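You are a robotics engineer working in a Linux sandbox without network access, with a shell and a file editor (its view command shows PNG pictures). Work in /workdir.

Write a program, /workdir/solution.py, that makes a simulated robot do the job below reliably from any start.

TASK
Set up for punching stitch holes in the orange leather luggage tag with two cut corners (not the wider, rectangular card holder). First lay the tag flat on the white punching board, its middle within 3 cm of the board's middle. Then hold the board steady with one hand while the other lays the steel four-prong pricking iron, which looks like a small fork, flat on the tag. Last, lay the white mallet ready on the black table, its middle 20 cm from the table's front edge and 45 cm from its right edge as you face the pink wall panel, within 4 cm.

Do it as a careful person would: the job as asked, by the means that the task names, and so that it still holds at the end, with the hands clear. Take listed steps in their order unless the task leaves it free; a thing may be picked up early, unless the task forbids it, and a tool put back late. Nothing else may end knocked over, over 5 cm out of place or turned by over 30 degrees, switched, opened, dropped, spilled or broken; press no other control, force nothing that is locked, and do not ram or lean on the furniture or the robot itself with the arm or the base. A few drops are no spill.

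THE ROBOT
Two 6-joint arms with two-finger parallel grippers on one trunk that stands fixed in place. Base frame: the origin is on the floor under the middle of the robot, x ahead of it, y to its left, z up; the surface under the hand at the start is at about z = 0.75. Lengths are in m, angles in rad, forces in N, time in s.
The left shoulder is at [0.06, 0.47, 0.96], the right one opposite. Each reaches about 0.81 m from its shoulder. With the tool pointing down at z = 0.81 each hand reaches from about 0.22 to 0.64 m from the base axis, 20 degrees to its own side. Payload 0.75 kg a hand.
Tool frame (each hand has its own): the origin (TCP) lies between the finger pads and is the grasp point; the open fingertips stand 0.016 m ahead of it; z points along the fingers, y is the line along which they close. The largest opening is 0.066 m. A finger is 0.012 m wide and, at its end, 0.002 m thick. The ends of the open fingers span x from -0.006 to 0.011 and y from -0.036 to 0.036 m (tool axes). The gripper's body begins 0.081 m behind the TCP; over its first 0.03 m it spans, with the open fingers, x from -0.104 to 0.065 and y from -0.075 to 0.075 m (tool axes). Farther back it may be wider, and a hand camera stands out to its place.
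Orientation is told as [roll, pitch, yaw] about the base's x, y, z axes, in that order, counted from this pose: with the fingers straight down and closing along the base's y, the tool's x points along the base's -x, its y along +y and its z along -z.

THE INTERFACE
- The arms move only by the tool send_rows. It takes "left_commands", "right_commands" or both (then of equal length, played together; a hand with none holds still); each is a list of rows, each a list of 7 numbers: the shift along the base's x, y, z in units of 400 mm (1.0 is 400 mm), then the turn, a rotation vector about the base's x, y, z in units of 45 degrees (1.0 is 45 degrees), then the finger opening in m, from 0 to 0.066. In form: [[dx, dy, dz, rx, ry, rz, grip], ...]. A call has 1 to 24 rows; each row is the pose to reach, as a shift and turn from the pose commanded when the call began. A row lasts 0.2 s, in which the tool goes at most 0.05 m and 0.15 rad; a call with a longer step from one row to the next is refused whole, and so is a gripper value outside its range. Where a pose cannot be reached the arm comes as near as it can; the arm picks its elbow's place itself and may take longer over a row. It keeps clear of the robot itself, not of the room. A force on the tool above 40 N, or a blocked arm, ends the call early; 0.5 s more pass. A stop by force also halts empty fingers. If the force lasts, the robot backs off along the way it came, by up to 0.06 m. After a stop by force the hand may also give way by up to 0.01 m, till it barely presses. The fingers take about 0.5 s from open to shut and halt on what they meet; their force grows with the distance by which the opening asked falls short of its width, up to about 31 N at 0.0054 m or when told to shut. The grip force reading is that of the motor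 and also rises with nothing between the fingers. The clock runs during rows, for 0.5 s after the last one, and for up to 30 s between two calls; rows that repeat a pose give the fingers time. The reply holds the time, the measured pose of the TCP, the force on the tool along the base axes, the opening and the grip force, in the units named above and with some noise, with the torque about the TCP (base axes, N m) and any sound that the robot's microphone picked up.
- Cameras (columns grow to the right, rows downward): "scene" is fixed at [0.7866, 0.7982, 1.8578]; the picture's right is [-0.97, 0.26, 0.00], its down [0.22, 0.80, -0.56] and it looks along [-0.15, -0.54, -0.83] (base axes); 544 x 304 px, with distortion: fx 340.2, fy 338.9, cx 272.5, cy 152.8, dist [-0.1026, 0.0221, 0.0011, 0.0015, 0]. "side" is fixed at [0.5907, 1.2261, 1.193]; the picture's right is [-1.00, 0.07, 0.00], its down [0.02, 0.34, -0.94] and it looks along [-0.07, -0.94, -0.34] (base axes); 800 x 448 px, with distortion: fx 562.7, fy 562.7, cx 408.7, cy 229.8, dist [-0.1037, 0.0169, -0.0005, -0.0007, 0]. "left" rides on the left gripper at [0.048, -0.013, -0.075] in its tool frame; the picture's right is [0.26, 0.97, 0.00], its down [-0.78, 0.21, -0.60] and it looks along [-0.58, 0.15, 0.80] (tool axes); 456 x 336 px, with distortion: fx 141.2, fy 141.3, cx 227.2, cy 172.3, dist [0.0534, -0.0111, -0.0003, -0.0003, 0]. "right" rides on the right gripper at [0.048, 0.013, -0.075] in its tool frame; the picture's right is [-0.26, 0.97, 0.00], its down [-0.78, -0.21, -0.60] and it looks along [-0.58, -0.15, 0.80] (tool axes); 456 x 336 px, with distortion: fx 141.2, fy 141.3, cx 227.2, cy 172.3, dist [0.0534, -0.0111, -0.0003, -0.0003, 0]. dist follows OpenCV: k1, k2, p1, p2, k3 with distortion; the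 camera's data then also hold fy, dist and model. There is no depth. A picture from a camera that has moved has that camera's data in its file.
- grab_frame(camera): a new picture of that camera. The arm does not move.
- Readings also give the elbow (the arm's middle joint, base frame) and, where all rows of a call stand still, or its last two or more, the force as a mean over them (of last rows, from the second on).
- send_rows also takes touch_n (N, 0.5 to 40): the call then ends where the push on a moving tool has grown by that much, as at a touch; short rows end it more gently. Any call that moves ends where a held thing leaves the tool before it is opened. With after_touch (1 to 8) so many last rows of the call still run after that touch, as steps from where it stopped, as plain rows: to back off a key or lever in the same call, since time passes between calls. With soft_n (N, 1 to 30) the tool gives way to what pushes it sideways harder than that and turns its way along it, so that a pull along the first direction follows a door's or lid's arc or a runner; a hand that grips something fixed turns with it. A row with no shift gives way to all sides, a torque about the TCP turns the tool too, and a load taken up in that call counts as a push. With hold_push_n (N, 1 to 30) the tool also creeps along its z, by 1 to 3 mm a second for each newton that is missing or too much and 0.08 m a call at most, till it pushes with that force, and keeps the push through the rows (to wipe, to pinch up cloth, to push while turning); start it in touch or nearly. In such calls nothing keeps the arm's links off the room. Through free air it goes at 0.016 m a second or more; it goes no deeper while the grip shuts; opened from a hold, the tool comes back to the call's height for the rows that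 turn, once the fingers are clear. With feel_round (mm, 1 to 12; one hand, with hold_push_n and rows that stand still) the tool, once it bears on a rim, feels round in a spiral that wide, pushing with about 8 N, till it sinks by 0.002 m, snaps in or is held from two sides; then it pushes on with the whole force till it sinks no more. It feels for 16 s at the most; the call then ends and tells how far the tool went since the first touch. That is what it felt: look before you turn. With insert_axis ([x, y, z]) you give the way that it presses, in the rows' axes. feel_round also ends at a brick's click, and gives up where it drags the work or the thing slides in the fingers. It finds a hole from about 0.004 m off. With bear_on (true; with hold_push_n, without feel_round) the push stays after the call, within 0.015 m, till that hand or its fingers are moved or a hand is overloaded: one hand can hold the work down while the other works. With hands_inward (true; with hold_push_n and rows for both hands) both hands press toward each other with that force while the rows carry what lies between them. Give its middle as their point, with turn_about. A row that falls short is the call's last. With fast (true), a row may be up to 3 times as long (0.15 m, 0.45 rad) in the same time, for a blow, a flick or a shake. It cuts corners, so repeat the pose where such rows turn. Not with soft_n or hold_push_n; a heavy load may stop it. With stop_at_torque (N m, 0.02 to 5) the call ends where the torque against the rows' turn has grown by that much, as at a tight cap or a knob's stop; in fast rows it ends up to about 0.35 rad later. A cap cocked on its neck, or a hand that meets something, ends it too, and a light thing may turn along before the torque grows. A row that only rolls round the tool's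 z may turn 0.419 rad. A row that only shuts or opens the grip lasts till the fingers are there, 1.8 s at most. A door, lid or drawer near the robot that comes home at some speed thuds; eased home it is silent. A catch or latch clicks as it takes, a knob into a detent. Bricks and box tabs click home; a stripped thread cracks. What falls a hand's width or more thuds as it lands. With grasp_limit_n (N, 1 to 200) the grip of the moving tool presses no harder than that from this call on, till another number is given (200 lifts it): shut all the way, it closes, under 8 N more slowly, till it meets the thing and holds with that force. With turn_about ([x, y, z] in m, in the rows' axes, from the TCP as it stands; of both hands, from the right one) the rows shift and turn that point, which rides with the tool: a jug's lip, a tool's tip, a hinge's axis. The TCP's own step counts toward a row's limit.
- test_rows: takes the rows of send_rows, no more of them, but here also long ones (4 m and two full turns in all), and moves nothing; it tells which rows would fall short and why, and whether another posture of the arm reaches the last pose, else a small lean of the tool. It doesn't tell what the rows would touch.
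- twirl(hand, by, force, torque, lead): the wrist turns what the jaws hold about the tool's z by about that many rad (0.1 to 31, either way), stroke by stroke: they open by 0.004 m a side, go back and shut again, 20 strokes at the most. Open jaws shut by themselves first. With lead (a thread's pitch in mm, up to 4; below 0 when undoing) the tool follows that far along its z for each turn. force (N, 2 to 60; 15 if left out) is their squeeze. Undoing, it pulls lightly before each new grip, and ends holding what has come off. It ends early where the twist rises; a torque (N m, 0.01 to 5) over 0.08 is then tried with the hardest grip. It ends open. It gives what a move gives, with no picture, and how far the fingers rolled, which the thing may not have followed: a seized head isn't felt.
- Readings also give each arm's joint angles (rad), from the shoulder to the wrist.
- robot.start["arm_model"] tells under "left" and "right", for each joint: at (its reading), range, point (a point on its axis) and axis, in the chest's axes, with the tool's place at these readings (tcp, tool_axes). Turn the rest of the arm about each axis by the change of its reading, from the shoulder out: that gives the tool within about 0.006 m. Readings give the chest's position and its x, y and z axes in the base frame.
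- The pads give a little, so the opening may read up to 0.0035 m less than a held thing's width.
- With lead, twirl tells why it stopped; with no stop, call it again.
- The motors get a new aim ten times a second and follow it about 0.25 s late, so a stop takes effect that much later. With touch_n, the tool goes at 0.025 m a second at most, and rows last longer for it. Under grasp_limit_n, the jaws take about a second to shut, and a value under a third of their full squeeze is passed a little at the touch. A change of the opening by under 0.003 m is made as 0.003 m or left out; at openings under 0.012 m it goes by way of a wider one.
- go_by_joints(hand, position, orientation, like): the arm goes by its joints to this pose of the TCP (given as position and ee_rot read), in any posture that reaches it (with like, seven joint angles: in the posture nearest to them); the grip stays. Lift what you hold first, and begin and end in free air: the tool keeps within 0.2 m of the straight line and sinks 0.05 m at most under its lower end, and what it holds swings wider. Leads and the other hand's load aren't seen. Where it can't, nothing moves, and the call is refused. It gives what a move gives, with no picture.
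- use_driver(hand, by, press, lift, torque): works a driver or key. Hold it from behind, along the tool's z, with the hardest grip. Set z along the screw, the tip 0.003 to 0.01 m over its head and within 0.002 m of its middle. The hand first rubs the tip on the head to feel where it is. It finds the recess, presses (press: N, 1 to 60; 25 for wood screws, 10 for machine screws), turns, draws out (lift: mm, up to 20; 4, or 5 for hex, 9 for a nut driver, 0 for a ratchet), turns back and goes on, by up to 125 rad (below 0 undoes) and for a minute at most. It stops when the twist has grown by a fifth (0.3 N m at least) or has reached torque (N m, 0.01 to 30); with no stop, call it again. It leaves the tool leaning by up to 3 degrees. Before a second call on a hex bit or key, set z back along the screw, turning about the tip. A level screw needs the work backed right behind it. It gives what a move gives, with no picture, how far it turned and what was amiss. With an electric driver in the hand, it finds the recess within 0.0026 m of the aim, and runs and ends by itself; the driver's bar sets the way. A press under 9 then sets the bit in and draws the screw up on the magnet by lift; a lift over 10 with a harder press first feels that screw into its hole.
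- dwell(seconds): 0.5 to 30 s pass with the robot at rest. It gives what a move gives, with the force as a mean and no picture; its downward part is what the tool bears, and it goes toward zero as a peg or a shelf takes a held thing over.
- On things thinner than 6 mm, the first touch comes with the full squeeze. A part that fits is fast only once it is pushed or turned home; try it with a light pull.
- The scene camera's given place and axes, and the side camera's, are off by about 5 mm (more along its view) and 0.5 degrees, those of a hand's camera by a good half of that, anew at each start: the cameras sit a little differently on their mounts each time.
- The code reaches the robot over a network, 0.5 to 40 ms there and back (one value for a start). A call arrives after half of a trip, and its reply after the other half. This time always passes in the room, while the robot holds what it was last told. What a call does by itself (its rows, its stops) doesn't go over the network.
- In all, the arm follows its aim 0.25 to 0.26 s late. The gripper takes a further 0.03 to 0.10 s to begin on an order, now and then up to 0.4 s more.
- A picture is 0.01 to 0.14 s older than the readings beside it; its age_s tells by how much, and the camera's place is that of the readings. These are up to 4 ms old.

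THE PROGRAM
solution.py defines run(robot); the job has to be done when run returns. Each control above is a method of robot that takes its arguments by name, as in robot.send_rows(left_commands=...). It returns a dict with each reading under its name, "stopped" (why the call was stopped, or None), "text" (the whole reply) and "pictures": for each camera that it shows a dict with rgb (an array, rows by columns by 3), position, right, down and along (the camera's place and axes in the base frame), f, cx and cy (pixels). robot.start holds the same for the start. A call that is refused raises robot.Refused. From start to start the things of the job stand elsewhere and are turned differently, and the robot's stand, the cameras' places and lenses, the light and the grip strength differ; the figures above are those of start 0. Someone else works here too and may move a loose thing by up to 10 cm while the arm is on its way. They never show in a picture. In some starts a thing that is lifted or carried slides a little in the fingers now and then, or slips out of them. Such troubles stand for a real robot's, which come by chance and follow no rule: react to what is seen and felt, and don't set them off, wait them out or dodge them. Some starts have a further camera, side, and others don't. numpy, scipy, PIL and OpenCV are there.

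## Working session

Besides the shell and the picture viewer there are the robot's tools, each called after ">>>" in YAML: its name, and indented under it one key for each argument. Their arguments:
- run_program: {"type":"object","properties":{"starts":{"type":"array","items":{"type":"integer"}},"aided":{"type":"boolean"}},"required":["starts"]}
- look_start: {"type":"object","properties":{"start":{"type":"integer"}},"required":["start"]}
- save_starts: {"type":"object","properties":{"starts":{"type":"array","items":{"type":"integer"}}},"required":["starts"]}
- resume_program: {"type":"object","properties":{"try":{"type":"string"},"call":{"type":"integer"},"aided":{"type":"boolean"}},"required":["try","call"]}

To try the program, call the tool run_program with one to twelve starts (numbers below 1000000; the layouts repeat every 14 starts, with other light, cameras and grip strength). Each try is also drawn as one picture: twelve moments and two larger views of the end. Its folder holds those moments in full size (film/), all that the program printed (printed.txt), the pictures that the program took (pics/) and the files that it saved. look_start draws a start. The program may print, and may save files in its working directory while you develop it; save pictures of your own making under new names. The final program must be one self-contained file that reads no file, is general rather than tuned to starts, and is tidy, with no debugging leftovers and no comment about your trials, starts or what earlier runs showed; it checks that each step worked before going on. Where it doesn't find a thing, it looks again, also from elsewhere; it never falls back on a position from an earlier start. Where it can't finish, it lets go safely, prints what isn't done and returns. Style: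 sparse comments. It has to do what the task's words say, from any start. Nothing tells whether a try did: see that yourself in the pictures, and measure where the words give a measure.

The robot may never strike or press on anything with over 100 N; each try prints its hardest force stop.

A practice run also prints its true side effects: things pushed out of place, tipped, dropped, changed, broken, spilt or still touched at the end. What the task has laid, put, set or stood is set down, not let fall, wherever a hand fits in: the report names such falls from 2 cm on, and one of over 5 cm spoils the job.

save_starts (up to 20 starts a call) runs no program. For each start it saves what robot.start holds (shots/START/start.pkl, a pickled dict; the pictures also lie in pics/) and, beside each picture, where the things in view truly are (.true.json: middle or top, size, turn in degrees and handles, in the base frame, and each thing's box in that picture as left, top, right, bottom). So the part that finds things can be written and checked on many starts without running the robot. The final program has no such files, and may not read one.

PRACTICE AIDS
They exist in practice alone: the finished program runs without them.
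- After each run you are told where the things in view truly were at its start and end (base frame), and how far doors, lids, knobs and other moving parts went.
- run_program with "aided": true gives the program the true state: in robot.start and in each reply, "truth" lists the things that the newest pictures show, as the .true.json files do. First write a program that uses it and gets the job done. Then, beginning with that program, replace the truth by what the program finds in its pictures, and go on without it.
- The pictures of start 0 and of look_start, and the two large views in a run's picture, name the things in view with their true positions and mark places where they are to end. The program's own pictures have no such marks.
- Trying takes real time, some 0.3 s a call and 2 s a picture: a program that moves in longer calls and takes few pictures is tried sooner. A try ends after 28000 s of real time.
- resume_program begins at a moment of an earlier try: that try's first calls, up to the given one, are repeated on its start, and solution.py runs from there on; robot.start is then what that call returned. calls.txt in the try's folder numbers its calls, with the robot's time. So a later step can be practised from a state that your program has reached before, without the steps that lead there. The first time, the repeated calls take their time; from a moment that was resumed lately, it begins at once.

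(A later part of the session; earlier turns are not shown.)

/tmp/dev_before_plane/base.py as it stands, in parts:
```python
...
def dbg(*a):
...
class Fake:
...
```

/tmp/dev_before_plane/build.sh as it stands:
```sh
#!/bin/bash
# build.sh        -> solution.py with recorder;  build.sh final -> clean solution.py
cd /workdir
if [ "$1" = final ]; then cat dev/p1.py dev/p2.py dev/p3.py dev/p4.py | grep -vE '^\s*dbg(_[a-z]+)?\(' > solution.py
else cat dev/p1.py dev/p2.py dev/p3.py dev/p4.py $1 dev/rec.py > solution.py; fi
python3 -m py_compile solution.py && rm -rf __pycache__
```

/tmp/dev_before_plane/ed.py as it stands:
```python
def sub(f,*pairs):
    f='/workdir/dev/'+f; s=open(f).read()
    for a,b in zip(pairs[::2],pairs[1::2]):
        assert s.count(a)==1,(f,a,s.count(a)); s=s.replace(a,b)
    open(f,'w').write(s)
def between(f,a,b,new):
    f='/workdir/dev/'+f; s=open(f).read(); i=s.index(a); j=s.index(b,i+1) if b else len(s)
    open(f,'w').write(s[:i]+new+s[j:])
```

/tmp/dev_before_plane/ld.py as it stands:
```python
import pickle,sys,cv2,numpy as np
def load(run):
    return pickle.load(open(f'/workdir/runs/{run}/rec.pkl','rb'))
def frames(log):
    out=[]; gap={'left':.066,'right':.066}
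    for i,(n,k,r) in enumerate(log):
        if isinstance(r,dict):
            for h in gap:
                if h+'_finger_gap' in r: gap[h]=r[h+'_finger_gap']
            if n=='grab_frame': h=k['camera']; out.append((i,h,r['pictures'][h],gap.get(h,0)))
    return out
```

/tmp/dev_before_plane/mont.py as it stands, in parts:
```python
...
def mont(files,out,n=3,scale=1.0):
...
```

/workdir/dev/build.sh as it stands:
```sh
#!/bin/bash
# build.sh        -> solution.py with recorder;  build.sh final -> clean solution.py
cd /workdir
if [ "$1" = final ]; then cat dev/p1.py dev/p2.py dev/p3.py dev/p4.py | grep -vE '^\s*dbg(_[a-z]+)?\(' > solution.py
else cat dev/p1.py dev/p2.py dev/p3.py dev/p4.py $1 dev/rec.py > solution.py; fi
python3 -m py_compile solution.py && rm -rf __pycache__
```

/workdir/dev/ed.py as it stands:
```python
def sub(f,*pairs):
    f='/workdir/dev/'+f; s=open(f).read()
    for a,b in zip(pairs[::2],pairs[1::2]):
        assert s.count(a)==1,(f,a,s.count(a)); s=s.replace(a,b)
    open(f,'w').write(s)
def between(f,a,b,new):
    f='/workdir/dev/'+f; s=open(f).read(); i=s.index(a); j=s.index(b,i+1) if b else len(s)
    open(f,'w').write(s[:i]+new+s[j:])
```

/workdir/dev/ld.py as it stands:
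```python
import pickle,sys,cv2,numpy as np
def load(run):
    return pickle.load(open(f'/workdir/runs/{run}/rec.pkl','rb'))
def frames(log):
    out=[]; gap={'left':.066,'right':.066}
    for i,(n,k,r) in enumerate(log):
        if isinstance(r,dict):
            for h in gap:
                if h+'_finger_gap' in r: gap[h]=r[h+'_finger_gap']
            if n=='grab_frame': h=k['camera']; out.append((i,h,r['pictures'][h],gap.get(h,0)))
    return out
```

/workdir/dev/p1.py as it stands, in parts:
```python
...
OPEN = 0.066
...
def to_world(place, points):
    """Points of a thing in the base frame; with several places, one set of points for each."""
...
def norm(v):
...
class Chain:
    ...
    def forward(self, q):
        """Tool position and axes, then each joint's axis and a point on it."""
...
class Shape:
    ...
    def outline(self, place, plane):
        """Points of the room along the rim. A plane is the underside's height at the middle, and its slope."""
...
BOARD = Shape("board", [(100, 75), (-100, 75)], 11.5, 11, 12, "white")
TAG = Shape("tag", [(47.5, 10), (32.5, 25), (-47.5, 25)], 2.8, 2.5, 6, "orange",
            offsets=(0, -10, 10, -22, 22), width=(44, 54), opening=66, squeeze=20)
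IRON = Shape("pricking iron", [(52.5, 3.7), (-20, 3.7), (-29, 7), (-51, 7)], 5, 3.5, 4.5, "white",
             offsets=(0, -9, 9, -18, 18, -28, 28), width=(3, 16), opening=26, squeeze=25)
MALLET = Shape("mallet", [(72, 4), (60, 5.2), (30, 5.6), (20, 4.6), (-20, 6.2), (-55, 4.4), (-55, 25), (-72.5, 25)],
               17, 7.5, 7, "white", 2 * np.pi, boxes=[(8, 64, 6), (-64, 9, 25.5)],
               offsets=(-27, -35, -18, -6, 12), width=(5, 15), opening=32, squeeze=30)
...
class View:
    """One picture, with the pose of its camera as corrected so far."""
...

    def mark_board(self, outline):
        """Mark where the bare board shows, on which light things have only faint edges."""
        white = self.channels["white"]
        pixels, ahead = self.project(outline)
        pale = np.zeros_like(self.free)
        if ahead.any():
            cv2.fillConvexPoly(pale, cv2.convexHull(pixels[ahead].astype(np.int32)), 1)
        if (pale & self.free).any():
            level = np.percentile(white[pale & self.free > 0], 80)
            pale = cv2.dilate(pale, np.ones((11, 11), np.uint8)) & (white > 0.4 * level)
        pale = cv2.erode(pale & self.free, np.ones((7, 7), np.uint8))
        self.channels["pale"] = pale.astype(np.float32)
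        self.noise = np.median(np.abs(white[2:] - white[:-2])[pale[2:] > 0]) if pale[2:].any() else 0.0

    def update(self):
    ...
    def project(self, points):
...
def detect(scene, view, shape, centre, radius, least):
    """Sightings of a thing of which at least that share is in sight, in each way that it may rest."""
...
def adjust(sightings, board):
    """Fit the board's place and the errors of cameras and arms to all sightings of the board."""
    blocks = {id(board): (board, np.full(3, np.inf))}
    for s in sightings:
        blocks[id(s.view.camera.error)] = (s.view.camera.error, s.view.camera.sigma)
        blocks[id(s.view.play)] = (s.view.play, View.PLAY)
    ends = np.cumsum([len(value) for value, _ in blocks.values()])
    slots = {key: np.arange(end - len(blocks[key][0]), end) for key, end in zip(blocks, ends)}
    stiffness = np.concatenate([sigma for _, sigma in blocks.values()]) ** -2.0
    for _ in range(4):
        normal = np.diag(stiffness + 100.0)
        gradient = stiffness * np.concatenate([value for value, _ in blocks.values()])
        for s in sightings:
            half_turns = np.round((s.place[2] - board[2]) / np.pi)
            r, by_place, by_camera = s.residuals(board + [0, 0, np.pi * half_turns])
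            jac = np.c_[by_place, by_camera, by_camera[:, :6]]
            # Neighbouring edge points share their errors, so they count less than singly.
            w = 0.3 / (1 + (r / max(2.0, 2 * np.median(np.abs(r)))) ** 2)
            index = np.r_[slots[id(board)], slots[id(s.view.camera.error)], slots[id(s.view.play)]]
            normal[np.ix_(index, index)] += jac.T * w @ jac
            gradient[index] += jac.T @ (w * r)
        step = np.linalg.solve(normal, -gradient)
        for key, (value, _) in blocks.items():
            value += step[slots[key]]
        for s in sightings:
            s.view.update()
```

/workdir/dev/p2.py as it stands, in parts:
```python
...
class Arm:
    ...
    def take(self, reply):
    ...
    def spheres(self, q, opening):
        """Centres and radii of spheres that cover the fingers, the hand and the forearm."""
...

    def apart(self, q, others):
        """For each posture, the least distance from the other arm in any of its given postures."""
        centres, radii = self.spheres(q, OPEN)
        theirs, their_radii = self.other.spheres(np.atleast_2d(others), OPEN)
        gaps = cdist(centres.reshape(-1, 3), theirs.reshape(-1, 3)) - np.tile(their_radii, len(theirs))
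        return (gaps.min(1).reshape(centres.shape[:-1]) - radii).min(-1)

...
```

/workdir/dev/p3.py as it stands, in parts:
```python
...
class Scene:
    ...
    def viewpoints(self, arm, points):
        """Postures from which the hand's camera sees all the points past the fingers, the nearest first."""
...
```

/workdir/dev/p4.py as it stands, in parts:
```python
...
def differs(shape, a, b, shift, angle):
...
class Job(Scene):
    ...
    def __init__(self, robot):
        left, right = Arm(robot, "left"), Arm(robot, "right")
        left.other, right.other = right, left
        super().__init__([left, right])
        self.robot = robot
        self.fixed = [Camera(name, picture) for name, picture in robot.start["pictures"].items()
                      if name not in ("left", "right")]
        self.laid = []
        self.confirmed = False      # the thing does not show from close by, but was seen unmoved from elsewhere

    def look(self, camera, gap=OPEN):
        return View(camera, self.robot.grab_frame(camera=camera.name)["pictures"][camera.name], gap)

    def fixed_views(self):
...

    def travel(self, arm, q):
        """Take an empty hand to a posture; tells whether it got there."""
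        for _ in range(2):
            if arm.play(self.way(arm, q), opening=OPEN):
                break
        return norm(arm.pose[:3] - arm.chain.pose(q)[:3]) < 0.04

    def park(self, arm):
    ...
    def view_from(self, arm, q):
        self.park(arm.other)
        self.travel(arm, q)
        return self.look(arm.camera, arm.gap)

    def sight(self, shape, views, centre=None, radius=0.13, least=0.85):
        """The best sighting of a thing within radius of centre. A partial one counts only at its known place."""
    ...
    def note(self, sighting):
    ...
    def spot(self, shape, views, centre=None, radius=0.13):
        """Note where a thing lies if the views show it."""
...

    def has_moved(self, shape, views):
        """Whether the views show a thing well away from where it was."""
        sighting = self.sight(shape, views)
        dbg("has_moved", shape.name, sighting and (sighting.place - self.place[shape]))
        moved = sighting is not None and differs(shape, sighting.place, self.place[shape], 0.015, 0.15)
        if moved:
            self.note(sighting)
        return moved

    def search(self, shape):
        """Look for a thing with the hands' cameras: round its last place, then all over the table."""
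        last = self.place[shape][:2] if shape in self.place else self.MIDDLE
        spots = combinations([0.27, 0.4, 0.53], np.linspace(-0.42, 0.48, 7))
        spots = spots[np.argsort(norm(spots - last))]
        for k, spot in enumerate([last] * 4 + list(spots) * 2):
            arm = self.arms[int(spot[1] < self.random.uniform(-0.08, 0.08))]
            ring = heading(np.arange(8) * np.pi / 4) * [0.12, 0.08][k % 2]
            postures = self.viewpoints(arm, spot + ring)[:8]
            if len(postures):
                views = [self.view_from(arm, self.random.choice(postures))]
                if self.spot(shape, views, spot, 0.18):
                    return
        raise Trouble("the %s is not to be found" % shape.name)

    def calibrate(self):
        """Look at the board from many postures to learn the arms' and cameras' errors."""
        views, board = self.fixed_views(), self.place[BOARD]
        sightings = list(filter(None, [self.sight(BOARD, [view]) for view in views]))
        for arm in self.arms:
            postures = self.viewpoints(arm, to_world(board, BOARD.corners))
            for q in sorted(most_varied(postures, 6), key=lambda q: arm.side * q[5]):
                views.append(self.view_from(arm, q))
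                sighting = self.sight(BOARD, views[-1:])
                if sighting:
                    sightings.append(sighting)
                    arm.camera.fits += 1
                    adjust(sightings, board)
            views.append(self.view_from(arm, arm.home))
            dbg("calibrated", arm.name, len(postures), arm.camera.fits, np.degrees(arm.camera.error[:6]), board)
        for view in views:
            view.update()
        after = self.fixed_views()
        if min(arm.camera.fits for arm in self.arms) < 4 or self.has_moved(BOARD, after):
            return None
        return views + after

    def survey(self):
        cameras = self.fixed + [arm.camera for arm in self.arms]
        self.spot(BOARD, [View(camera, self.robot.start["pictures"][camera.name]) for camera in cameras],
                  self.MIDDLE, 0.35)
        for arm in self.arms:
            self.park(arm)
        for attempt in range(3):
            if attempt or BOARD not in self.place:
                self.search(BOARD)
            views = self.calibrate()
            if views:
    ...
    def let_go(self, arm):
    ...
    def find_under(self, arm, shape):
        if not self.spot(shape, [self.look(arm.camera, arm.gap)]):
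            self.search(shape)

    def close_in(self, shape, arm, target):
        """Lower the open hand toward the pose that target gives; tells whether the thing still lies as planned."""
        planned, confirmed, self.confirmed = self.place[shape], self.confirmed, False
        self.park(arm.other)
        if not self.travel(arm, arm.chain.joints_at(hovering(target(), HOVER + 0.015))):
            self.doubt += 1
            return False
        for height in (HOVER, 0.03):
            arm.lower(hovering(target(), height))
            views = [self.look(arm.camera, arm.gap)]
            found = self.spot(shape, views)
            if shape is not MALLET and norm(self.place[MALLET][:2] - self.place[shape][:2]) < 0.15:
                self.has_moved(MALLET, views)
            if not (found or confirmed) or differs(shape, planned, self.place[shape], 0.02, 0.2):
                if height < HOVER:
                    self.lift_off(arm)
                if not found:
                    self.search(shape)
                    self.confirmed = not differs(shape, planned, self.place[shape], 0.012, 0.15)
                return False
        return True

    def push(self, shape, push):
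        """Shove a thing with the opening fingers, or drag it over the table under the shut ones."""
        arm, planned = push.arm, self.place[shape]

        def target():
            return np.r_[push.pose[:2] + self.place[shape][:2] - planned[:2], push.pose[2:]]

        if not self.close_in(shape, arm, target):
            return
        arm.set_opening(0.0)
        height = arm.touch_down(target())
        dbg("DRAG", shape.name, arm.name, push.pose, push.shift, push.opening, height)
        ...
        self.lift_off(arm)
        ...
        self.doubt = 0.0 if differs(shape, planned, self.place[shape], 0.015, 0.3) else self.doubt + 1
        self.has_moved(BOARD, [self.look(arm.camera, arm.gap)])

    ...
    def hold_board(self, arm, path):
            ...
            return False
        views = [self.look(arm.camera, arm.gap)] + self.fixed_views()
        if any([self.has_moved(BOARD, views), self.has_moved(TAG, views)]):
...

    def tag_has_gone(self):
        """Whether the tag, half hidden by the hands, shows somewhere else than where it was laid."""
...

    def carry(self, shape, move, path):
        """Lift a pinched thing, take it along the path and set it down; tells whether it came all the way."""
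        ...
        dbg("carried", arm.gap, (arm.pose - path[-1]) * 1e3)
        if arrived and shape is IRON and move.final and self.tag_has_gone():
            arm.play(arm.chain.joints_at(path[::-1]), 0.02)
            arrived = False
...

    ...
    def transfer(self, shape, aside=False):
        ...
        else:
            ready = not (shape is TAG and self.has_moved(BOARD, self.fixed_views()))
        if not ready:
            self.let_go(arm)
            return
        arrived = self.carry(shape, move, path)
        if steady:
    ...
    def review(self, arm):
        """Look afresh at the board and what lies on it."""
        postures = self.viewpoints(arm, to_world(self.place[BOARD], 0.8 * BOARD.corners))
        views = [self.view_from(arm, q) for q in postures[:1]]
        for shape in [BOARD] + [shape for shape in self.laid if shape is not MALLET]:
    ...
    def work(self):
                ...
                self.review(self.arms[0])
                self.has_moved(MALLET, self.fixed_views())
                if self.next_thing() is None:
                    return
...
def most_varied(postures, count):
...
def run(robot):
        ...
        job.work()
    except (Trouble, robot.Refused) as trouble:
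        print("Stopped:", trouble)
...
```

```bash
cd /workdir; grep -E 'has_moved mallet \[|TRUE mallet|spot mallet' runs/016_start66/dbg.txt | awk '$1>=315 && $1<=362' | cut -c1-130; echo; grep -E 'has_moved mallet \[|TRUE mallet|spot mallet' runs/016_start62/dbg.txt | awk '$1>=305' | cut -c1-130; echo; head -22 runs/016_start66/dbg.txt | cut -c1-170; cat /tmp/tj1.txt | cut -c1-200
```

```text
321 479.7 TRUE mallet [  0.37   -0.206   0.757 135.      2.   ]
321 479.7 spot mallet right [ 0.37  -0.199  2.365] z 0.0 sl 0.00 score 0.80 sup 0.96 vis 1.00 grain 1.2
325 487.9 has_moved mallet [ 0.114 -0.01  -0.015]
329 497.8 spot mallet NONE
331 500.6 spot mallet right [ 0.369 -0.197  2.381] z 0.0 sl 0.00 score 0.84 sup 0.98 vis 0.98 grain 2.4
334 504.7 spot mallet right [ 0.37  -0.2    2.362] z 0.0 sl 0.00 score 0.83 sup 0.96 vis 1.00 grain 1.1
336 506.4 spot mallet right [ 0.37  -0.2    2.362] z 0.0 sl 0.00 score 0.85 sup 0.98 vis 1.00 grain 0.9
353 524.3 TRUE mallet [  0.374  -0.199   0.757 134.      2.   ]
353 524.3 spot mallet right [ 0.374 -0.194  2.358] z 0.0 sl 0.00 score 0.83 sup 0.96 vis 1.00 grain 1.1
357 532.6 has_moved mallet [ 0.113 -0.009 -0.02 ]
361 542.5 spot mallet NONE

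311 451.5 TRUE mallet [ 0.373 -0.152  0.757 45.     2.   ]
311 451.5 spot mallet right [ 0.369 -0.153  0.788] z 0.0 sl 0.00 score 0.86 sup 0.96 vis 1.00 grain 1.2
315 457.6 has_moved mallet [0.017 0.019 0.023]
319 465.6 spot mallet right [ 0.369 -0.152  0.788] z 0.0 sl 0.00 score 0.85 sup 0.96 vis 1.00 grain 1.1
321 467.6 spot mallet right [ 0.369 -0.153  0.788] z 0.0 sl 0.00 score 0.86 sup 0.96 vis 1.00 grain 1.1
324 470.4 spot mallet right [ 0.369 -0.152  0.788] z 0.0 sl 0.00 score 0.86 sup 0.96 vis 1.00 grain 0.9
342 489.3 TRUE mallet [ 0.37  -0.154  0.757 46.     2.   ]
342 489.3 spot mallet right [ 0.366 -0.154  0.795] z 0.0 sl 0.00 score 0.85 sup 0.96 vis 1.00 grain 1.2
346 495.5 has_moved mallet [-0.002 -0.001 -0.006]

  0   0.0 spot board scene [ 0.333 -0.049  3.079] z 0.0 sl 0.00 score 0.88 sup 1.00 vis 1.00 grain 6.3
  3   5.3 TRUE leather lu [ 0.316 -0.275  0.751  0.     0.   ]
  3   5.3 TRUE punching b [ 0.334 -0.035  0.756 -4.     0.   ]
  3   5.3 TRUE four-prong [ 0.398  0.099  0.752 44.     0.   ]
  3   5.3 TRUE mallet [  0.277   0.146   0.757 122.      2.   ]
 17  26.6 calibrated left 30 6 [-0.     0.151  0.055  3.557  1.101 -0.69 ] [ 0.339 -0.028  3.095]
 32  51.1 calibrated right 36 6 [ 0.542  0.146 -0.329  0.138 -2.021 -2.926] [ 0.337 -0.03   3.09 ]
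 33  51.1 has_moved board [-0.116 -0.01  -3.18 ]
 36  57.3 spot board NONE
 39  63.7 spot board right [ 0.333 -0.05   3.031] z 0.0 sl 0.00 score 0.88 sup 1.00 vis 0.66 grain 2.0
 56  88.7 calibrated left 21 6 [-4.39  -0.258  0.952  3.165  0.967  0.507] [ 0.291 -0.044  3.003]
 71 115.8 calibrated right 35 6 [ 1.219 -0.116  0.022  0.324 -1.836 -2.37 ] [ 0.329 -0.029  3.087]
 72 115.8 has_moved board None
 72 115.8 table [ 0.614 -0.034  0.   ] [np.int64(33), np.int64(0), np.int64(33), np.int64(24)]
 72 115.8 spot tag right [ 0.317 -0.265  0.012] z 0.0 sl 0.00 score 0.76 sup 1.00 vis 1.00 grain 1.5
 72 115.8 spot mallet left [0.274 0.15  2.109] z 0.0 sl 0.00 score 0.81 sup 0.98 vis 0.87 grain 1.0
 72 115.8 spot pricking iron left [0.393 0.107 0.768] z 0.0 sl 0.00 score 0.86 sup 1.00 vis 1.00 grain 1.8
 72 115.8 direct tag 0.0196
 72 115.8 PLAN tag right [0.    3.142 0.   ] [ 0.327 -0.063  6.228  0.761  0.01 ] True
 76 139.4 spot tag right [ 0.318 -0.271  0.012] z 0.0 sl 0.00 score 0.75 sup 1.00 vis 1.00 grain 1.1
 78 141.0 spot tag right [ 0.318 -0.271  0.01 ] z 0.0 sl 0.00 score 0.76 sup 1.00 vis 1.00 grain 0.9
 80 142.5   before touch right [ 0.498 -0.865  8.778  2.04   0.8   -4.675]
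bad 0
```

```bash
cd /workdir/dev && export OMP_NUM_THREADS=1 OPENBLAS_NUM_THREADS=1 && cat > t6.py <<'E'
from base import *
st,log=load('016_start66')
fr={i+1:(h,p) for i,h,p,g in frames(log)}
ks=[k for k in fr if fr[k][0]=='scene'][:4]; print(ks)
J=Job(Fake(st)); cam=[c for c in J.fixed if c.name=='scene'][0]
ims=[]
for k in ks:
    p=fr[k][1]; v=View(cam,p); J.place[BOARD]=np.array([.337,-.03,3.09]); J.plane[BOARD]=np.r_[.75,0,0]
    im=cv2.resize(np.ascontiguousarray(p['rgb'][...,::-1]),None,fx=2.5,fy=2.5,interpolation=cv2.INTER_CUBIC)
    for s in detect(J,v,BOARD,J.place[BOARD][:2],.13,.3):
        print(k,s.place.round(3),round(s.score,2),round(s.support,2),round(s.visible,2))
        for q,o in zip((v.project(BOARD.outline(s.place,s.plane))[0]+.5)*2.5-.5,s.in_sight): cv2.circle(im,tuple(int(x) for x in q),1,(0,255,0) if o else (0,0,255),-1)
    ims.append(im[100:550,500:1200])
mont.mont(ims,'/tmp/a.png',2)
E
python3 t6.py
```

```text
[3, 33, 40, 72]
3 [ 0.222 -0.049  0.053] 0.62 0.71 0.6
33 [ 0.222 -0.04   3.047] 0.64 0.74 0.6
33 [ 0.222 -0.039  3.044] 0.62 0.72 0.62
40 [ 0.222 -0.04   3.043] 0.66 0.77 0.6
40 [ 0.222 -0.039  3.039] 0.64 0.75 0.62
72 [ 0.247 -0.051  0.101] 0.61 0.7 0.69
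72 [ 0.245 -0.048  3.195] 0.6 0.7 0.69
```

View /tmp/a.png

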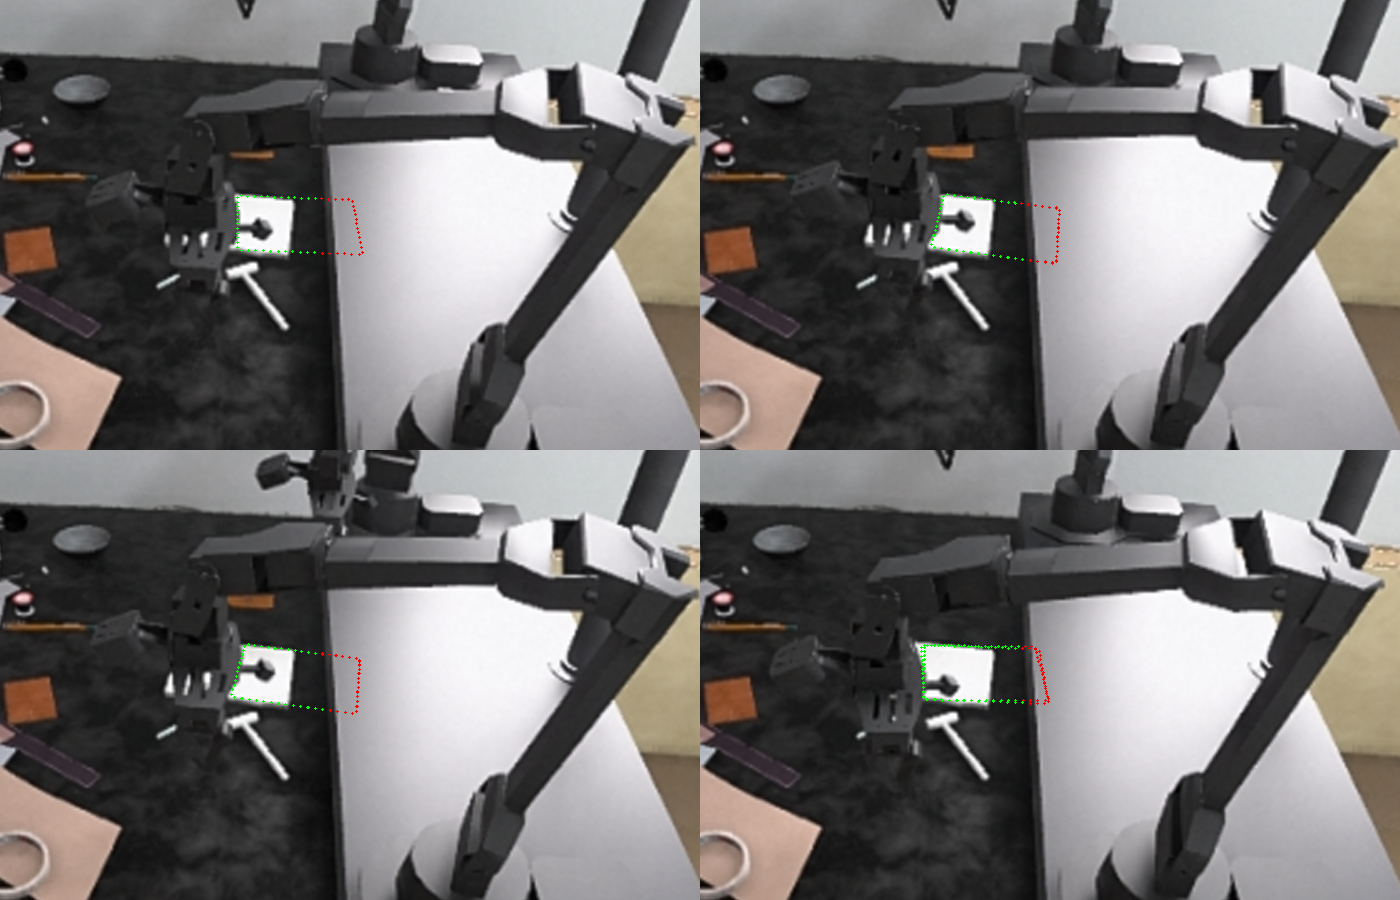

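```bash
cd /workdir/dev && export OMP_NUM_THREADS=1 OPENBLAS_NUM_THREADS=1 && cat > e6.py <<'E'
from ed import *
sub('p1.py','''    def mark_board(self''','''    def hide(self, centres, radii):
        """Mask what lies behind spheres."""
        pixels, ahead = self.project(centres)
        sizes = self.focal[0] * radii[ahead] / ((centres[ahead] - self.position) @ self.axes[:, 2])
        for pixel, size in zip(pixels[ahead].astype(int).tolist(), np.clip(sizes, 0, 500)):
            cv2.circle(self.free, pixel, int(size) + 1, 0, -1)

    def mark_board(self''',
'''    """Fit the board's place and the errors of cameras and arms to all sightings of the board."""''',
'''    """Fit the board's place and the errors of cameras and arms to sightings of it; gives each one's misfit."""''',
'''        for s in sightings:
            half_turns''','''        misfits = []
        for s in sightings:
            half_turns''',
'''            # Neighbouring edge points share their errors, so they count less than singly.
            w = 0.3 / (1 + (r / max(2.0, 2 * np.median(np.abs(r)))) ** 2)''','''            misfits.append(np.median(np.abs(r)))
            # Neighbouring edge points share their errors, so they count less than singly.
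            w = 0.3 / (1 + (r / max(2.0, 2 * misfits[-1])) ** 2)''',
'''        for s in sightings:
            s.view.update()
''','''        for s in sightings:
            s.view.update()
    return np.array(misfits)
''')
sub('p2.py','''    def apart(self''','''    def silhouette(self):
        """Spheres that cover the whole arm as it stands."""
        centres, radii = self.spheres(self.joints, self.gap)
        shoulder, elbow, wrist = self.chain.forward(self.joints)[3][1:4]
        links = np.vstack([np.linspace(shoulder, elbow, 10), np.linspace(elbow, wrist, 10)])
        return np.vstack([centres, links]), np.r_[radii + 0.005, [0.04] * len(links)]

    def apart(self''')
between('p4.py','    def look(self','    def travel(','''    def view(self, camera, picture):
        view = View(camera, picture, next((arm.gap for arm in self.arms if arm.camera is camera), OPEN))
        for arm in self.arms:
            if arm.camera is not camera:
                view.hide(*arm.silhouette())
        return view

    def look(self, *cameras):
        return [self.view(camera, self.robot.grab_frame(camera=camera.name)["pictures"][camera.name])
                for camera in cameras]

''')
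between('p4.py','    def has_moved(','    def search(','''    def has_moved(self, shape, views, least=0.85):
        """Whether the views show a thing well away from where it was. A fixed camera is believed only once."""
        sighting = self.sight(shape, views, least=least)
        dbg("has_moved", shape.name, sighting and sighting.view.camera.name, sighting and (sighting.place - self.place[shape]))
        if sighting is None or not differs(shape, sighting.place, self.place[shape], 0.017, 0.25):
            return False
        dbg("ALARM", shape.name)
        self.note(sighting)
        self.watching = [camera for camera in self.watching if camera is not sighting.view.camera]
        return True

''')
between('p4.py','    def calibrate(','        for arm in self.arms:\n            self.park(arm)\n        for attempt','''    def calibrate(self):
        """Look at the board from many postures to learn the arms' and cameras' errors; gives the views, or None."""
        board, views, sightings = self.place[BOARD], self.look(*self.fixed), []
        for arm in self.arms:
            postures = self.viewpoints(arm, to_world(board, BOARD.corners))
            for q in sorted(most_varied(postures, 6), key=lambda q: arm.side * q[5]):
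                views += self.view_from(arm, q)
                sighting = self.sight(BOARD, views[-1:])
                if sighting:
                    sightings.append(sighting)
                    arm.camera.fits += 1
                    adjust(sightings, board)
            views += self.view_from(arm, arm.home)
            dbg("calibrated", arm.name, len(postures), arm.camera.fits, np.degrees(arm.camera.error[:6]), board)
        if min(arm.camera.fits for arm in self.arms) < 4:
            return None
        views += self.look(*self.fixed)
        for view in views:
            sighting = view.camera in self.fixed and self.sight(BOARD, [view], radius=0.04)
            if sighting and not differs(BOARD, sighting.place, board, 0.04, 0.12):
                sightings.append(sighting)
        misfits = adjust(sightings, board)
        dbg("misfits", misfits, [s.view.camera.name for s in sightings[-4:]], board)
        for view in views:
            view.update()
        self.watching = [camera for camera in self.fixed if any(s.view.camera is camera for s in sightings)]
        return views if misfits.max() < 2.5 else None

    def survey(self):
        cameras, pictures = self.fixed + [arm.camera for arm in self.arms], self.robot.start["pictures"]
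        self.spot(BOARD, [self.view(camera, pictures[camera.name]) for camera in cameras], self.MIDDLE, 0.35)
''')
between('p4.py','    def tag_has_gone(','    def carry(','')
sub('p4.py','''        self.laid = []
''','''        self.watching = []          # the fixed cameras that are good enough to tell when something is moved
        self.laid = []
''',
'''        return self.look(arm.camera, arm.gap)
''','''        return self.look(arm.camera)
''',
'''            if len(postures):
                views = [self.view_from(arm, self.random.choice(postures))]
                if self.spot(shape, views, spot, 0.18):
                    return
''','''            if len(postures) and self.spot(shape, self.view_from(arm, self.random.choice(postures)), spot, 0.18):
                return
''',
'''                views.append(self.view_from(arm, q))
''','''                views += self.view_from(arm, q)
''',
'self.spot(shape, [self.look(arm.camera, arm.gap)])','self.spot(shape, self.look(arm.camera))',
'''            views = [self.look(arm.camera, arm.gap)]
''','''            views = self.look(arm.camera)
''',
'self.has_moved(BOARD, [self.look(arm.camera, arm.gap)])','self.has_moved(BOARD, self.look(arm.camera))',
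'views = [self.look(arm.camera, arm.gap)] + self.fixed_views()','views = self.look(arm.camera, *self.watching)',
'''        if arrived and shape is IRON and move.final and self.tag_has_gone():
''','''        if (arrived and shape is IRON and move.final
                and self.has_moved(TAG, self.look(arm.camera, arm.other.camera, *self.watching), 0.45)):
''',
'self.has_moved(BOARD, self.fixed_views()))','self.has_moved(BOARD, self.look(*self.watching)))',
'''        if not ready:
            self.let_go(arm)
''','''        if not ready:
            self.let_go(arm)
            self.review(arm)
''',
'views = [self.view_from(arm, q) for q in postures[:1]]','views = self.view_from(arm, postures[0]) if len(postures) else []',
'''                self.has_moved(MALLET, self.fixed_views())
''','''                if self.has_moved(MALLET, self.look(*self.watching)):
                    self.search(MALLET)
''')
E
python3 e6.py && grep -n "fixed_views\|arm.gap)" p4.py; cat > t6.py <<'E'
from base import *
ims=[]
for run,calls in(('016_start66',(33,72)),('015_start28',None)):
    st,log=load(run); J=Job(Fake(st)); cams={c.name:c for c in J.fixed+[a.camera for a in J.arms]}
    if calls is None:
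        k=int([l for l in open(f'/workdir/runs/{run}/dbg.txt') if 'gone?' in l][0].split()[0]); calls=range(k-3,k+1)
    for k in calls:
        n,kw,r=log[k-1]
        last=[x for m,_,x in log[:k] if m=='send_rows'][-1]
        for a in J.arms: a.take(last)
        p=r['pictures'][kw['camera']]; v=J.view(cams[kw['camera']],p)
        im=np.ascontiguousarray(p['rgb'][...,::-1]); cv2.drawContours(im,cv2.findContours(1-v.free,cv2.RETR_LIST,cv2.CHAIN_APPROX_NONE)[0],-1,(0,255,0),1); ims.append(cv2.resize(im,(544,336)))
mont.mont(ims,'/tmp/a.png',3)
E
python3 t6.py
```

```text
251:                dbg("again", arm.gap)
253:        dbg("pinch", shape.name, height, arm.gap)
```

View /tmp/a.png

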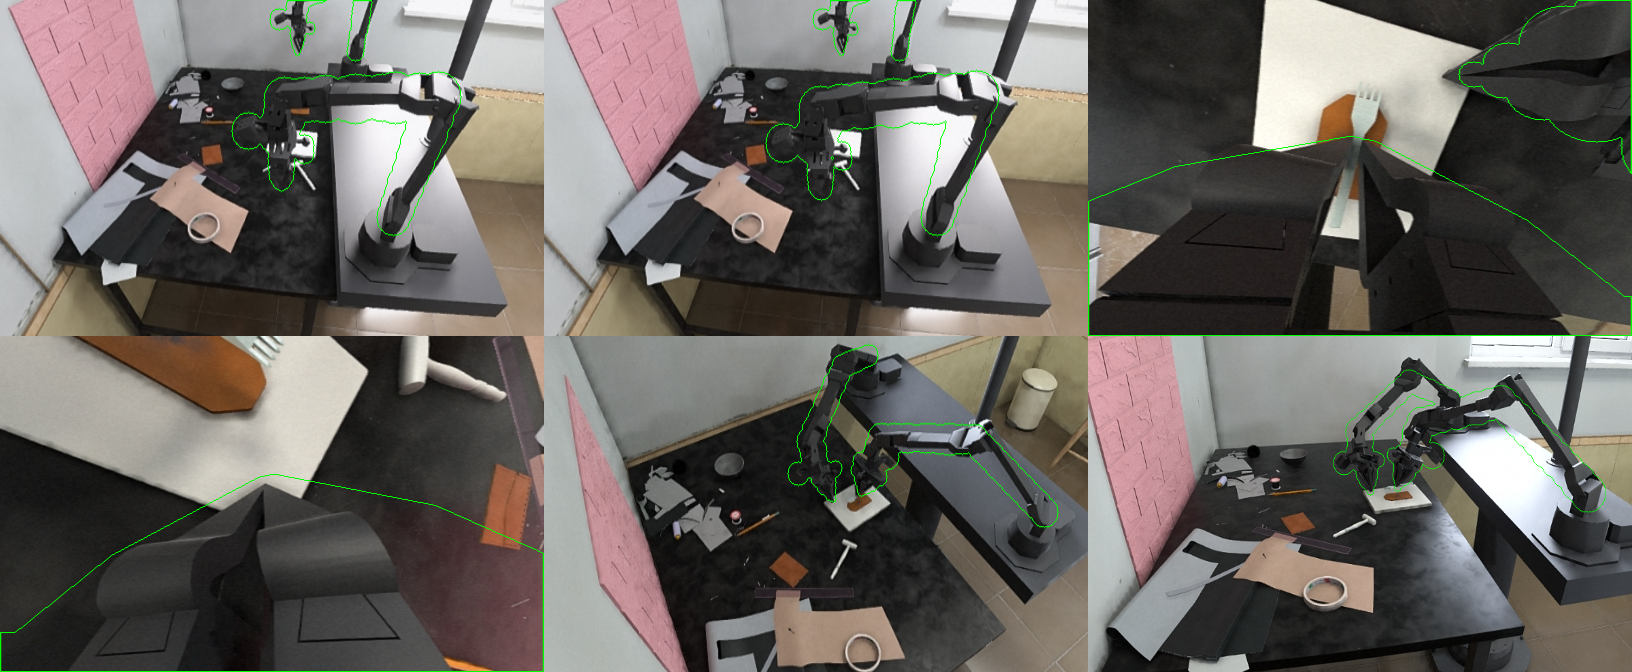

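```bash
cd /workdir/dev && export OMP_NUM_THREADS=1 OPENBLAS_NUM_THREADS=1 && cat > t7.py <<'E'
from base import *
import copy
def cal(run,shift_from=None,shift=(.03,0)):
    st,log=load(run); J=Job(Fake(st)); cams={c.name:c for c in J.fixed+[a.camera for a in J.arms]}
    J.spot(BOARD,[J.view(c,st['pictures'][c.name]) for c in cams.values()],J.MIDDLE,.35)
    if BOARD not in J.place: return 'no board'
    board=J.place[BOARD]; sg=[]; fx=[]; n=0
    for name,kw,r in log:
        if name=='send_rows':
            for a in J.arms: a.take(r)
        if name!='grab_frame': continue
        c=cams[kw['camera']]; p=dict(r['pictures'][c.name])
        if c.chain: n+=1
        if n>14: break
        if shift_from is not None and n>=shift_from: p['position']=np.array(p['position'])+[*shift,0]
        v=J.view(c,p)
        if not c.chain: fx.append(v); continue
        if n in(7,14): continue
        s=J.sight(BOARD,[v])
        if s: sg.append(s); c.fits+=1; adjust(sg,board)
    nh=len(sg); d=[]
    for v in fx[:4]:
        s=J.sight(BOARD,[v],radius=.04); d.append(s and (v.camera.name[:2],int(norm(s.place[:2]-board[:2])*1e3)))
        if s and not differs(BOARD,s.place,board,.04,.12): sg.append(s)
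    m=adjust(sg,board)
    return '%d hand max %.2f fixed max %.2f %s'%(nh,m[:nh].max(),m[nh:].max(initial=0),d)
runs=sorted(r.split('/')[-1] for r in glob.glob('../runs/01[156]_*'))
for r in runs: print(r,cal(r),flush=True)
for r in runs[:2]:
    for k in (3,6,8,12): print(r,'shift at',k,cal(r,k))
E
python3 t7.py
```

```text
011_start20 12 hand max 0.30 fixed max 0.20 [('sc', 4), ('si', 3), ('sc', 4), ('si', 3)]
011_start21 12 hand max 0.33 fixed max 0.00 [None, None, None, None]
011_start22 12 hand max 0.30 fixed max 0.27 [('sc', 7), ('si', 4), ('sc', 7), ('si', 4)]
011_start23 12 hand max 0.38 fixed max 0.17 [('sc', 19), ('si', 15), ('sc', 20), ('si', 15)]
011_start24 12 hand max 0.31 fixed max 0.00 [None, None, None, None]
011_start25 12 hand max 0.24 fixed max 0.18 [('sc', 25), ('si', 6), ('sc', 25), ('si', 5)]
011_start26 12 hand max 0.23 fixed max 0.23 [('sc', 20), ('si', 5), ('sc', 20), ('si', 5)]
015_start27 12 hand max 0.33 fixed max 0.18 [('sc', 15), ('si', 11), ('sc', 15), ('si', 11)]
015_start28 12 hand max 0.35 fixed max 0.28 [('sc', 11), ('si', 21), ('sc', 11), ('si', 21)]
015_start29 12 hand max 0.24 fixed max 0.13 [('sc', 6), None, ('sc', 6), None]
015_start30 12 hand max 0.28 fixed max 0.11 [('sc', 6), None, ('sc', 6), None]
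015_start31 12 hand max 0.28 fixed max 0.26 [('sc', 11), ('si', 5), ('sc', 11), ('si', 5)]
015_start32 12 hand max 0.27 fixed max 0.18 [('sc', 12), ('si', 13), ('sc', 12), ('si', 13)]
015_start33 12 hand max 0.27 fixed max 0.10 [('sc', 12), None, ('sc', 12), None]
015_start35 12 hand max 0.23 fixed max 0.18 [('sc', 16), None, ('sc', 16), None]
015_start41 no board
015_start49 12 hand max 0.36 fixed max 0.10 [('sc', 10), None, ('sc', 10), None]
016_start56 12 hand max 0.23 fixed max 0.16 [('sc', 25), ('sc', 25)]
016_start59 12 hand max 0.26 fixed max 0.19 [('sc', 11), ('sc', 12)]
016_start62 12 hand max 0.32 fixed max 0.13 [('sc', 3), ('sc', 3)]
016_start66 12 hand max 0.39 fixed max 0.00 [None, None]
011_start20 shift at 3 12 hand max 0.40 fixed max 0.17 [('sc', 25), ('si', 18), ('sc', 25), ('si', 18)]
011_start20 shift at 6 12 hand max 0.58 fixed max 0.23 [('sc', 21), ('si', 13), ('sc', 21), ('si', 13)]
011_start20 shift at 8 12 hand max 0.38 fixed max 0.21 [('sc', 21), ('si', 14), ('sc', 21), ('si', 14)]
011_start20 shift at 12 12 hand max 0.94 fixed max 0.22 [('sc', 6), ('si', 3), ('sc', 6), ('si', 3)]
011_start21 shift at 3 12 hand max 0.45 fixed max 0.00 [('sc', 29), None, None, None]
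011_start21 shift at 6 12 hand max 0.84 fixed max 0.38 [('sc', 12), None, None, None]
011_start21 shift at 8 12 hand max 0.37 fixed max 0.36 [('sc', 11), None, None, None]
011_start21 shift at 12 12 hand max 0.69 fixed max 0.00 [None, None, None, None]
```

```bash
cd /workdir/dev && export OMP_NUM_THREADS=1 OPENBLAS_NUM_THREADS=1 && cat > e7.py <<'E'
from ed import *
sub('p4.py','''        if min(arm.camera.fits for arm in self.arms) < 4:
            return None
''','''        if min(arm.camera.fits for arm in self.arms) < 4 or not self.seen_again(sightings[0].view):
            return None
''',
'misfits.max() < 2.5','misfits.max() < 1.5',
'''    def calibrate(self''','''    def seen_again(self, view):
        """Whether the board, seen anew from the posture of an earlier view, lies as it did then."""
        arm = next(arm for arm in self.arms if arm.camera is view.camera)
        then = self.sight(BOARD, [view])
        now = self.sight(BOARD, self.view_from(arm, view.q + arm.camera.error[:6]))
        dbg("seen again", then and now and now.place - then.place)
        return then is not None and now is not None and not differs(BOARD, then.place, now.place, 0.015, 0.1)

    def calibrate(self''',
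'''    except (Trouble, robot.Refused) as trouble:''','''    except Exception as trouble:''')
E
python3 e7.py && cat > x7.py <<'E'

_init6=Job.__init__
def _i(self,robot):
    _init6(self,robot); self.fixed=[c for c in self.fixed if c.name=='scene']
Job.__init__=_i
E
./build.sh dev/x7.py && echo built
```

```text
built
```

>>> run_program:
  starts: [66,62,21,41,71,75]
  aided: true

```text
start 66: the program ran to its end; ended at 275 s after 165 calls; force stops 0; side effects: none; picture: runs/017_start66/film.png
truly, at the start (base frame, m): leather luggage tag middle [0.316, -0.275, 0.751], turned 0.0 degrees; punching board top [0.334, -0.035, 0.761], turned -94.0 degrees; punching board middle [0.334, -0.035, 0.756], turned -4.0 degrees; four-prong pricking iron middle [0.398, 0.099, 0.752], turned 44.0 degrees; mallet middle [0.277, 0.146, 0.757], turned 122.0 degrees; black work table top [0.61, -0.042, 0.75], turned -90.0 degrees; clear ruler middle [0.65, 0.162, 0.752], turned 151.0 degrees; leather card holder middle [0.656, 0.067, 0.751], turned -69.0 degrees; lining cloth middle [0.652, 0.294, 0.756], its own corners [[0.49, 0.476, 0.75], [0.461, 0.32, 0.75], [0.722, 0.112, 0.751], [0.818, 0.315, 0.756]], 100% lying open; pencil middle [0.674, -0.138, 0.754], turned -176.0 degrees; double-sided tape roll middle [0.591, 0.406, 0.758], turned -90.0 degrees; metal bowl middle [0.67, -0.418, 0.771], turned -90.0 degrees
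truly, at the end (base frame, m): leather luggage tag middle [0.332, -0.032, 0.763], turned -19.0 degrees; punching board top [0.336, -0.032, 0.761], turned -93.0 degrees; punching board middle [0.336, -0.032, 0.756], turned -3.0 degrees; four-prong pricking iron middle [0.33, -0.033, 0.767], turned -20.0 degrees; mallet middle [0.372, -0.201, 0.757], turned -16.0 degrees; black work table top [0.61, -0.042, 0.75], turned -90.0 degrees; double-sided tape roll middle [0.591, 0.406, 0.758], turned -90.0 degrees; lining cloth middle [0.652, 0.294, 0.756], its own corners [[0.49, 0.476, 0.75], [0.461, 0.32, 0.75], [0.722, 0.112, 0.751], [0.818, 0.315, 0.756]], 100% lying open; metal bowl middle [0.67, -0.418, 0.771], turned -90.0 degrees
The tag, the pricking iron and the mallet are laid out.

start 62: the program ran to its end; ended at 292 s after 179 calls; force stops 0; side effects: none; picture: runs/017_start62/film.png
truly, at the start (base frame, m): leather luggage tag middle [0.371, -0.175, 0.751], turned 0.0 degrees; punching board top [0.426, 0.008, 0.761], turned 86.0 degrees; punching board middle [0.426, 0.008, 0.756], turned 176.0 degrees; four-prong pricking iron middle [0.38, 0.17, 0.752], turned 97.0 degrees; mallet middle [0.349, 0.317, 0.757], turned 142.0 degrees; black work table top [0.61, 0.008, 0.75], turned -90.0 degrees; clear ruler middle [0.65, 0.212, 0.752], turned 151.0 degrees; leather card holder middle [0.656, 0.117, 0.751], turned -69.0 degrees; pencil middle [0.674, -0.088, 0.754], turned -176.0 degrees; lining cloth middle [0.652, 0.344, 0.756], its own corners [[0.49, 0.526, 0.75], [0.461, 0.37, 0.75], [0.722, 0.162, 0.751], [0.818, 0.365, 0.756]], 100% lying open; double-sided tape roll middle [0.591, 0.456, 0.758], turned -90.0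 degrees; metal bowl middle [0.67, -0.368, 0.771], turned -90.0 degrees; thread reel middle [0.735, -0.143, 0.765], turned -115.0 degrees
truly, at the end (base frame, m): leather luggage tag middle [0.427, 0.006, 0.763], turned -78.0 degrees; punching board top [0.428, 0.009, 0.761], turned 87.0 degrees; punching board middle [0.428, 0.009, 0.756], turned 177.0 degrees; four-prong pricking iron middle [0.424, 0.004, 0.767], turned 101.0 degrees; mallet middle [0.37, -0.153, 0.757], turned 45.0 degrees; black work table top [0.61, 0.008, 0.75], turned -90.0 degrees; double-sided tape roll middle [0.591, 0.456, 0.758], turned -90.0 degrees; lining cloth middle [0.652, 0.344, 0.756], its own corners [[0.49, 0.526, 0.75], [0.461, 0.37, 0.75], [0.722, 0.162, 0.751], [0.818, 0.365, 0.756]], 100% lying open; metal bowl middle [0.67, -0.368, 0.771], turned -90.0 degrees; clear ruler middle [0.65, 0.212, 0.752], turned 151.0 degrees
The tag, the pricking iron and the mallet are laid out.

start 21: the program ran to its end; ended at 317 s after 209 calls; force stops 0; side effects: none; picture: runs/017_start21/film.png
truly, at the start (base frame, m): leather luggage tag middle [0.491, -0.264, 0.751], turned 0.0 degrees; punching board top [0.496, 0.026, 0.761], turned 95.0 degrees; punching board middle [0.496, 0.026, 0.756], turned -175.0 degrees; four-prong pricking iron middle [0.297, 0.057, 0.752], turned -76.0 degrees; mallet middle [0.391, 0.258, 0.757], turned 19.0 degrees; black work table top [0.71, 0.008, 0.75], turned -90.0 degrees; metal bowl middle [0.77, -0.368, 0.771], turned -90.0 degrees
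truly, at the end (base frame, m): leather luggage tag middle [0.495, 0.028, 0.763], turned 141.0 degrees; punching board top [0.499, 0.029, 0.761], turned 95.0 degrees; punching board middle [0.499, 0.029, 0.756], turned -175.0 degrees; four-prong pricking iron middle [0.489, 0.027, 0.767], turned -40.0 degrees; mallet middle [0.465, -0.15, 0.757], turned 75.0 degrees; black work table top [0.71, 0.008, 0.75], turned -90.0 degrees; double-sided tape roll middle [0.691, 0.456, 0.758], turned -90.0 degrees
The tag, the pricking iron and the mallet are laid out.

start 41: the program ran to its end; ended at 228 s after 144 calls; force stops 0; side effects: none; picture: runs/017_start41/film.png
truly, at the start (base frame, m): leather luggage tag middle [0.339, -0.217, 0.751], turned 0.0 degrees; punching board top [0.276, 0.036, 0.761], turned -172.0 degrees; punching board middle [0.276, 0.036, 0.756], turned -82.0 degrees; four-prong pricking iron middle [0.24, 0.323, 0.752], turned 85.0 degrees; mallet middle [0.37, 0.235, 0.757], turned 97.0 degrees; black work table top [0.56, 0.008, 0.75], turned -90.0 degrees; clear ruler middle [0.6, 0.212, 0.752], turned 151.0 degrees; leather card holder middle [0.606, 0.117, 0.751], turned -69.0 degrees; tape backing scrap middle [0.588, -0.101, 0.75], its own corners [[0.571, -0.099, 0.75], [0.573, -0.108, 0.75], [0.602, -0.103, 0.75], [0.6, -0.096, 0.75]], 100% lying open; lining cloth middle [0.602, 0.344, 0.756], its own corners [[0.44, 0.526, 0.75], [0.411, 0.37, 0.75], [0.672, 0.162, 0.751], [0.768, 0.365, 0.756]], 100% lying open; pencil middle [0.624, -0.088, 0.754], turned -176.0 degrees; double-sided tape roll middle [0.541, 0.456, 0.758], turned -90.0 degrees; metal bowl middle [0.62, -0.368, 0.771], turned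 -90.0 degrees; thread reel middle [0.685, -0.143, 0.765], turned -115.0 degrees; knotted trimming middle [0.681, -0.106, 0.752], turned -90.0 degrees
truly, at the end (base frame, m): leather luggage tag middle [0.281, 0.036, 0.763], turned 84.0 degrees; punching board top [0.278, 0.039, 0.761], turned -172.0 degrees; punching board middle [0.278, 0.039, 0.756], turned -82.0 degrees; four-prong pricking iron middle [0.278, 0.033, 0.767], turned 82.0 degrees; mallet middle [0.317, -0.147, 0.757], turned -60.0 degrees; black work table top [0.56, 0.008, 0.75], turned -90.0 degrees; double-sided tape roll middle [0.541, 0.456, 0.758], turned -90.0 degrees; lining cloth middle [0.602, 0.344, 0.756], its own corners [[0.44, 0.526, 0.75], [0.411, 0.37, 0.75], [0.672, 0.162, 0.751], [0.768, 0.365, 0.756]], 100% lying open; metal bowl middle [0.62, -0.368, 0.771], turned -90.0 degrees; clear ruler middle [0.6, 0.212, 0.752], turned 151.0 degrees
The tag, the pricking iron and the mallet are laid out.

start 71: the program ran to its end; ended at 270 s after 172 calls; force stops 0; side effects: none; picture: runs/017_start71/film.png
truly, at the start (base frame, m): leather luggage tag middle [0.284, -0.183, 0.751], turned 0.0 degrees; punching board top [0.417, 0.012, 0.761], turned 85.0 degrees; punching board middle [0.417, 0.012, 0.756], turned 175.0 degrees; four-prong pricking iron middle [0.377, 0.138, 0.752], turned 2.0 degrees; mallet middle [0.261, 0.245, 0.757], turned 168.0 degrees; black work table top [0.61, 0.008, 0.75], turned -90.0 degrees; clear ruler middle [0.65, 0.212, 0.752], turned 151.0 degrees; leather card holder middle [0.656, 0.117, 0.751], turned -69.0 degrees; pencil middle [0.674, -0.088, 0.754], turned -176.0 degrees
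truly, at the end (base frame, m): leather luggage tag middle [0.418, 0.017, 0.763], turned -94.0 degrees; punching board top [0.419, 0.014, 0.761], turned 86.0 degrees; punching board middle [0.419, 0.014, 0.756], turned 176.0 degrees; four-prong pricking iron middle [0.415, 0.013, 0.767], turned 85.0 degrees; mallet middle [0.371, -0.153, 0.757], turned -135.0 degrees; black work table top [0.61, 0.008, 0.75], turned -90.0 degrees; double-sided tape roll middle [0.591, 0.456, 0.758], turned -90.0 degrees; lining cloth middle [0.652, 0.344, 0.756], its own corners [[0.49, 0.526, 0.75], [0.461, 0.37, 0.75], [0.722, 0.162, 0.751], [0.818, 0.365, 0.756]], 100% lying open; metal bowl middle [0.67, -0.368, 0.771], turned -90.0 degrees; clear ruler middle [0.65, 0.212, 0.752], turned 151.0 degrees
The tag, the pricking iron and the mallet are laid out.

start 75: the program ran to its end; ended at 232 s after 146 calls; force stops 0; side effects: none; picture: runs/017_start75/film.png
truly, at the start (base frame, m): leather luggage tag middle [0.273, -0.334, 0.751], turned 0.0 degrees; punching board top [0.348, -0.042, 0.761], turned -90.0 degrees; punching board middle [0.348, -0.042, 0.756], turned 0.0 degrees; four-prong pricking iron middle [0.308, 0.107, 0.752], turned 27.0 degrees; mallet middle [0.555, 0.101, 0.757], turned -23.0 degrees; black work table top [0.66, -0.042, 0.75], turned -90.0 degrees; metal bowl middle [0.72, -0.418, 0.771], turned -90.0 degrees
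truly, at the end (base frame, m): leather luggage tag middle [0.349, -0.039, 0.763], turned -30.0 degrees; punching board top [0.35, -0.04, 0.761], turned -89.0 degrees; punching board middle [0.35, -0.04, 0.756], turned 1.0 degrees; four-prong pricking iron middle [0.346, -0.043, 0.767], turned -31.0 degrees; mallet middle [0.413, -0.2, 0.757], turned -14.0 degrees; black work table top [0.66, -0.042, 0.75], turned -90.0 degrees; double-sided tape roll middle [0.641, 0.406, 0.758], turned -90.0 degrees; lining cloth middle [0.702, 0.294, 0.756], its own corners [[0.54, 0.476, 0.75], [0.511, 0.32, 0.75], [0.772, 0.112, 0.751], [0.868, 0.315, 0.756]], 100% lying open; metal bowl middle [0.72, -0.418, 0.771], turned -90.0 degrees
The tag, the pricking iron and the mallet are laid out.
```

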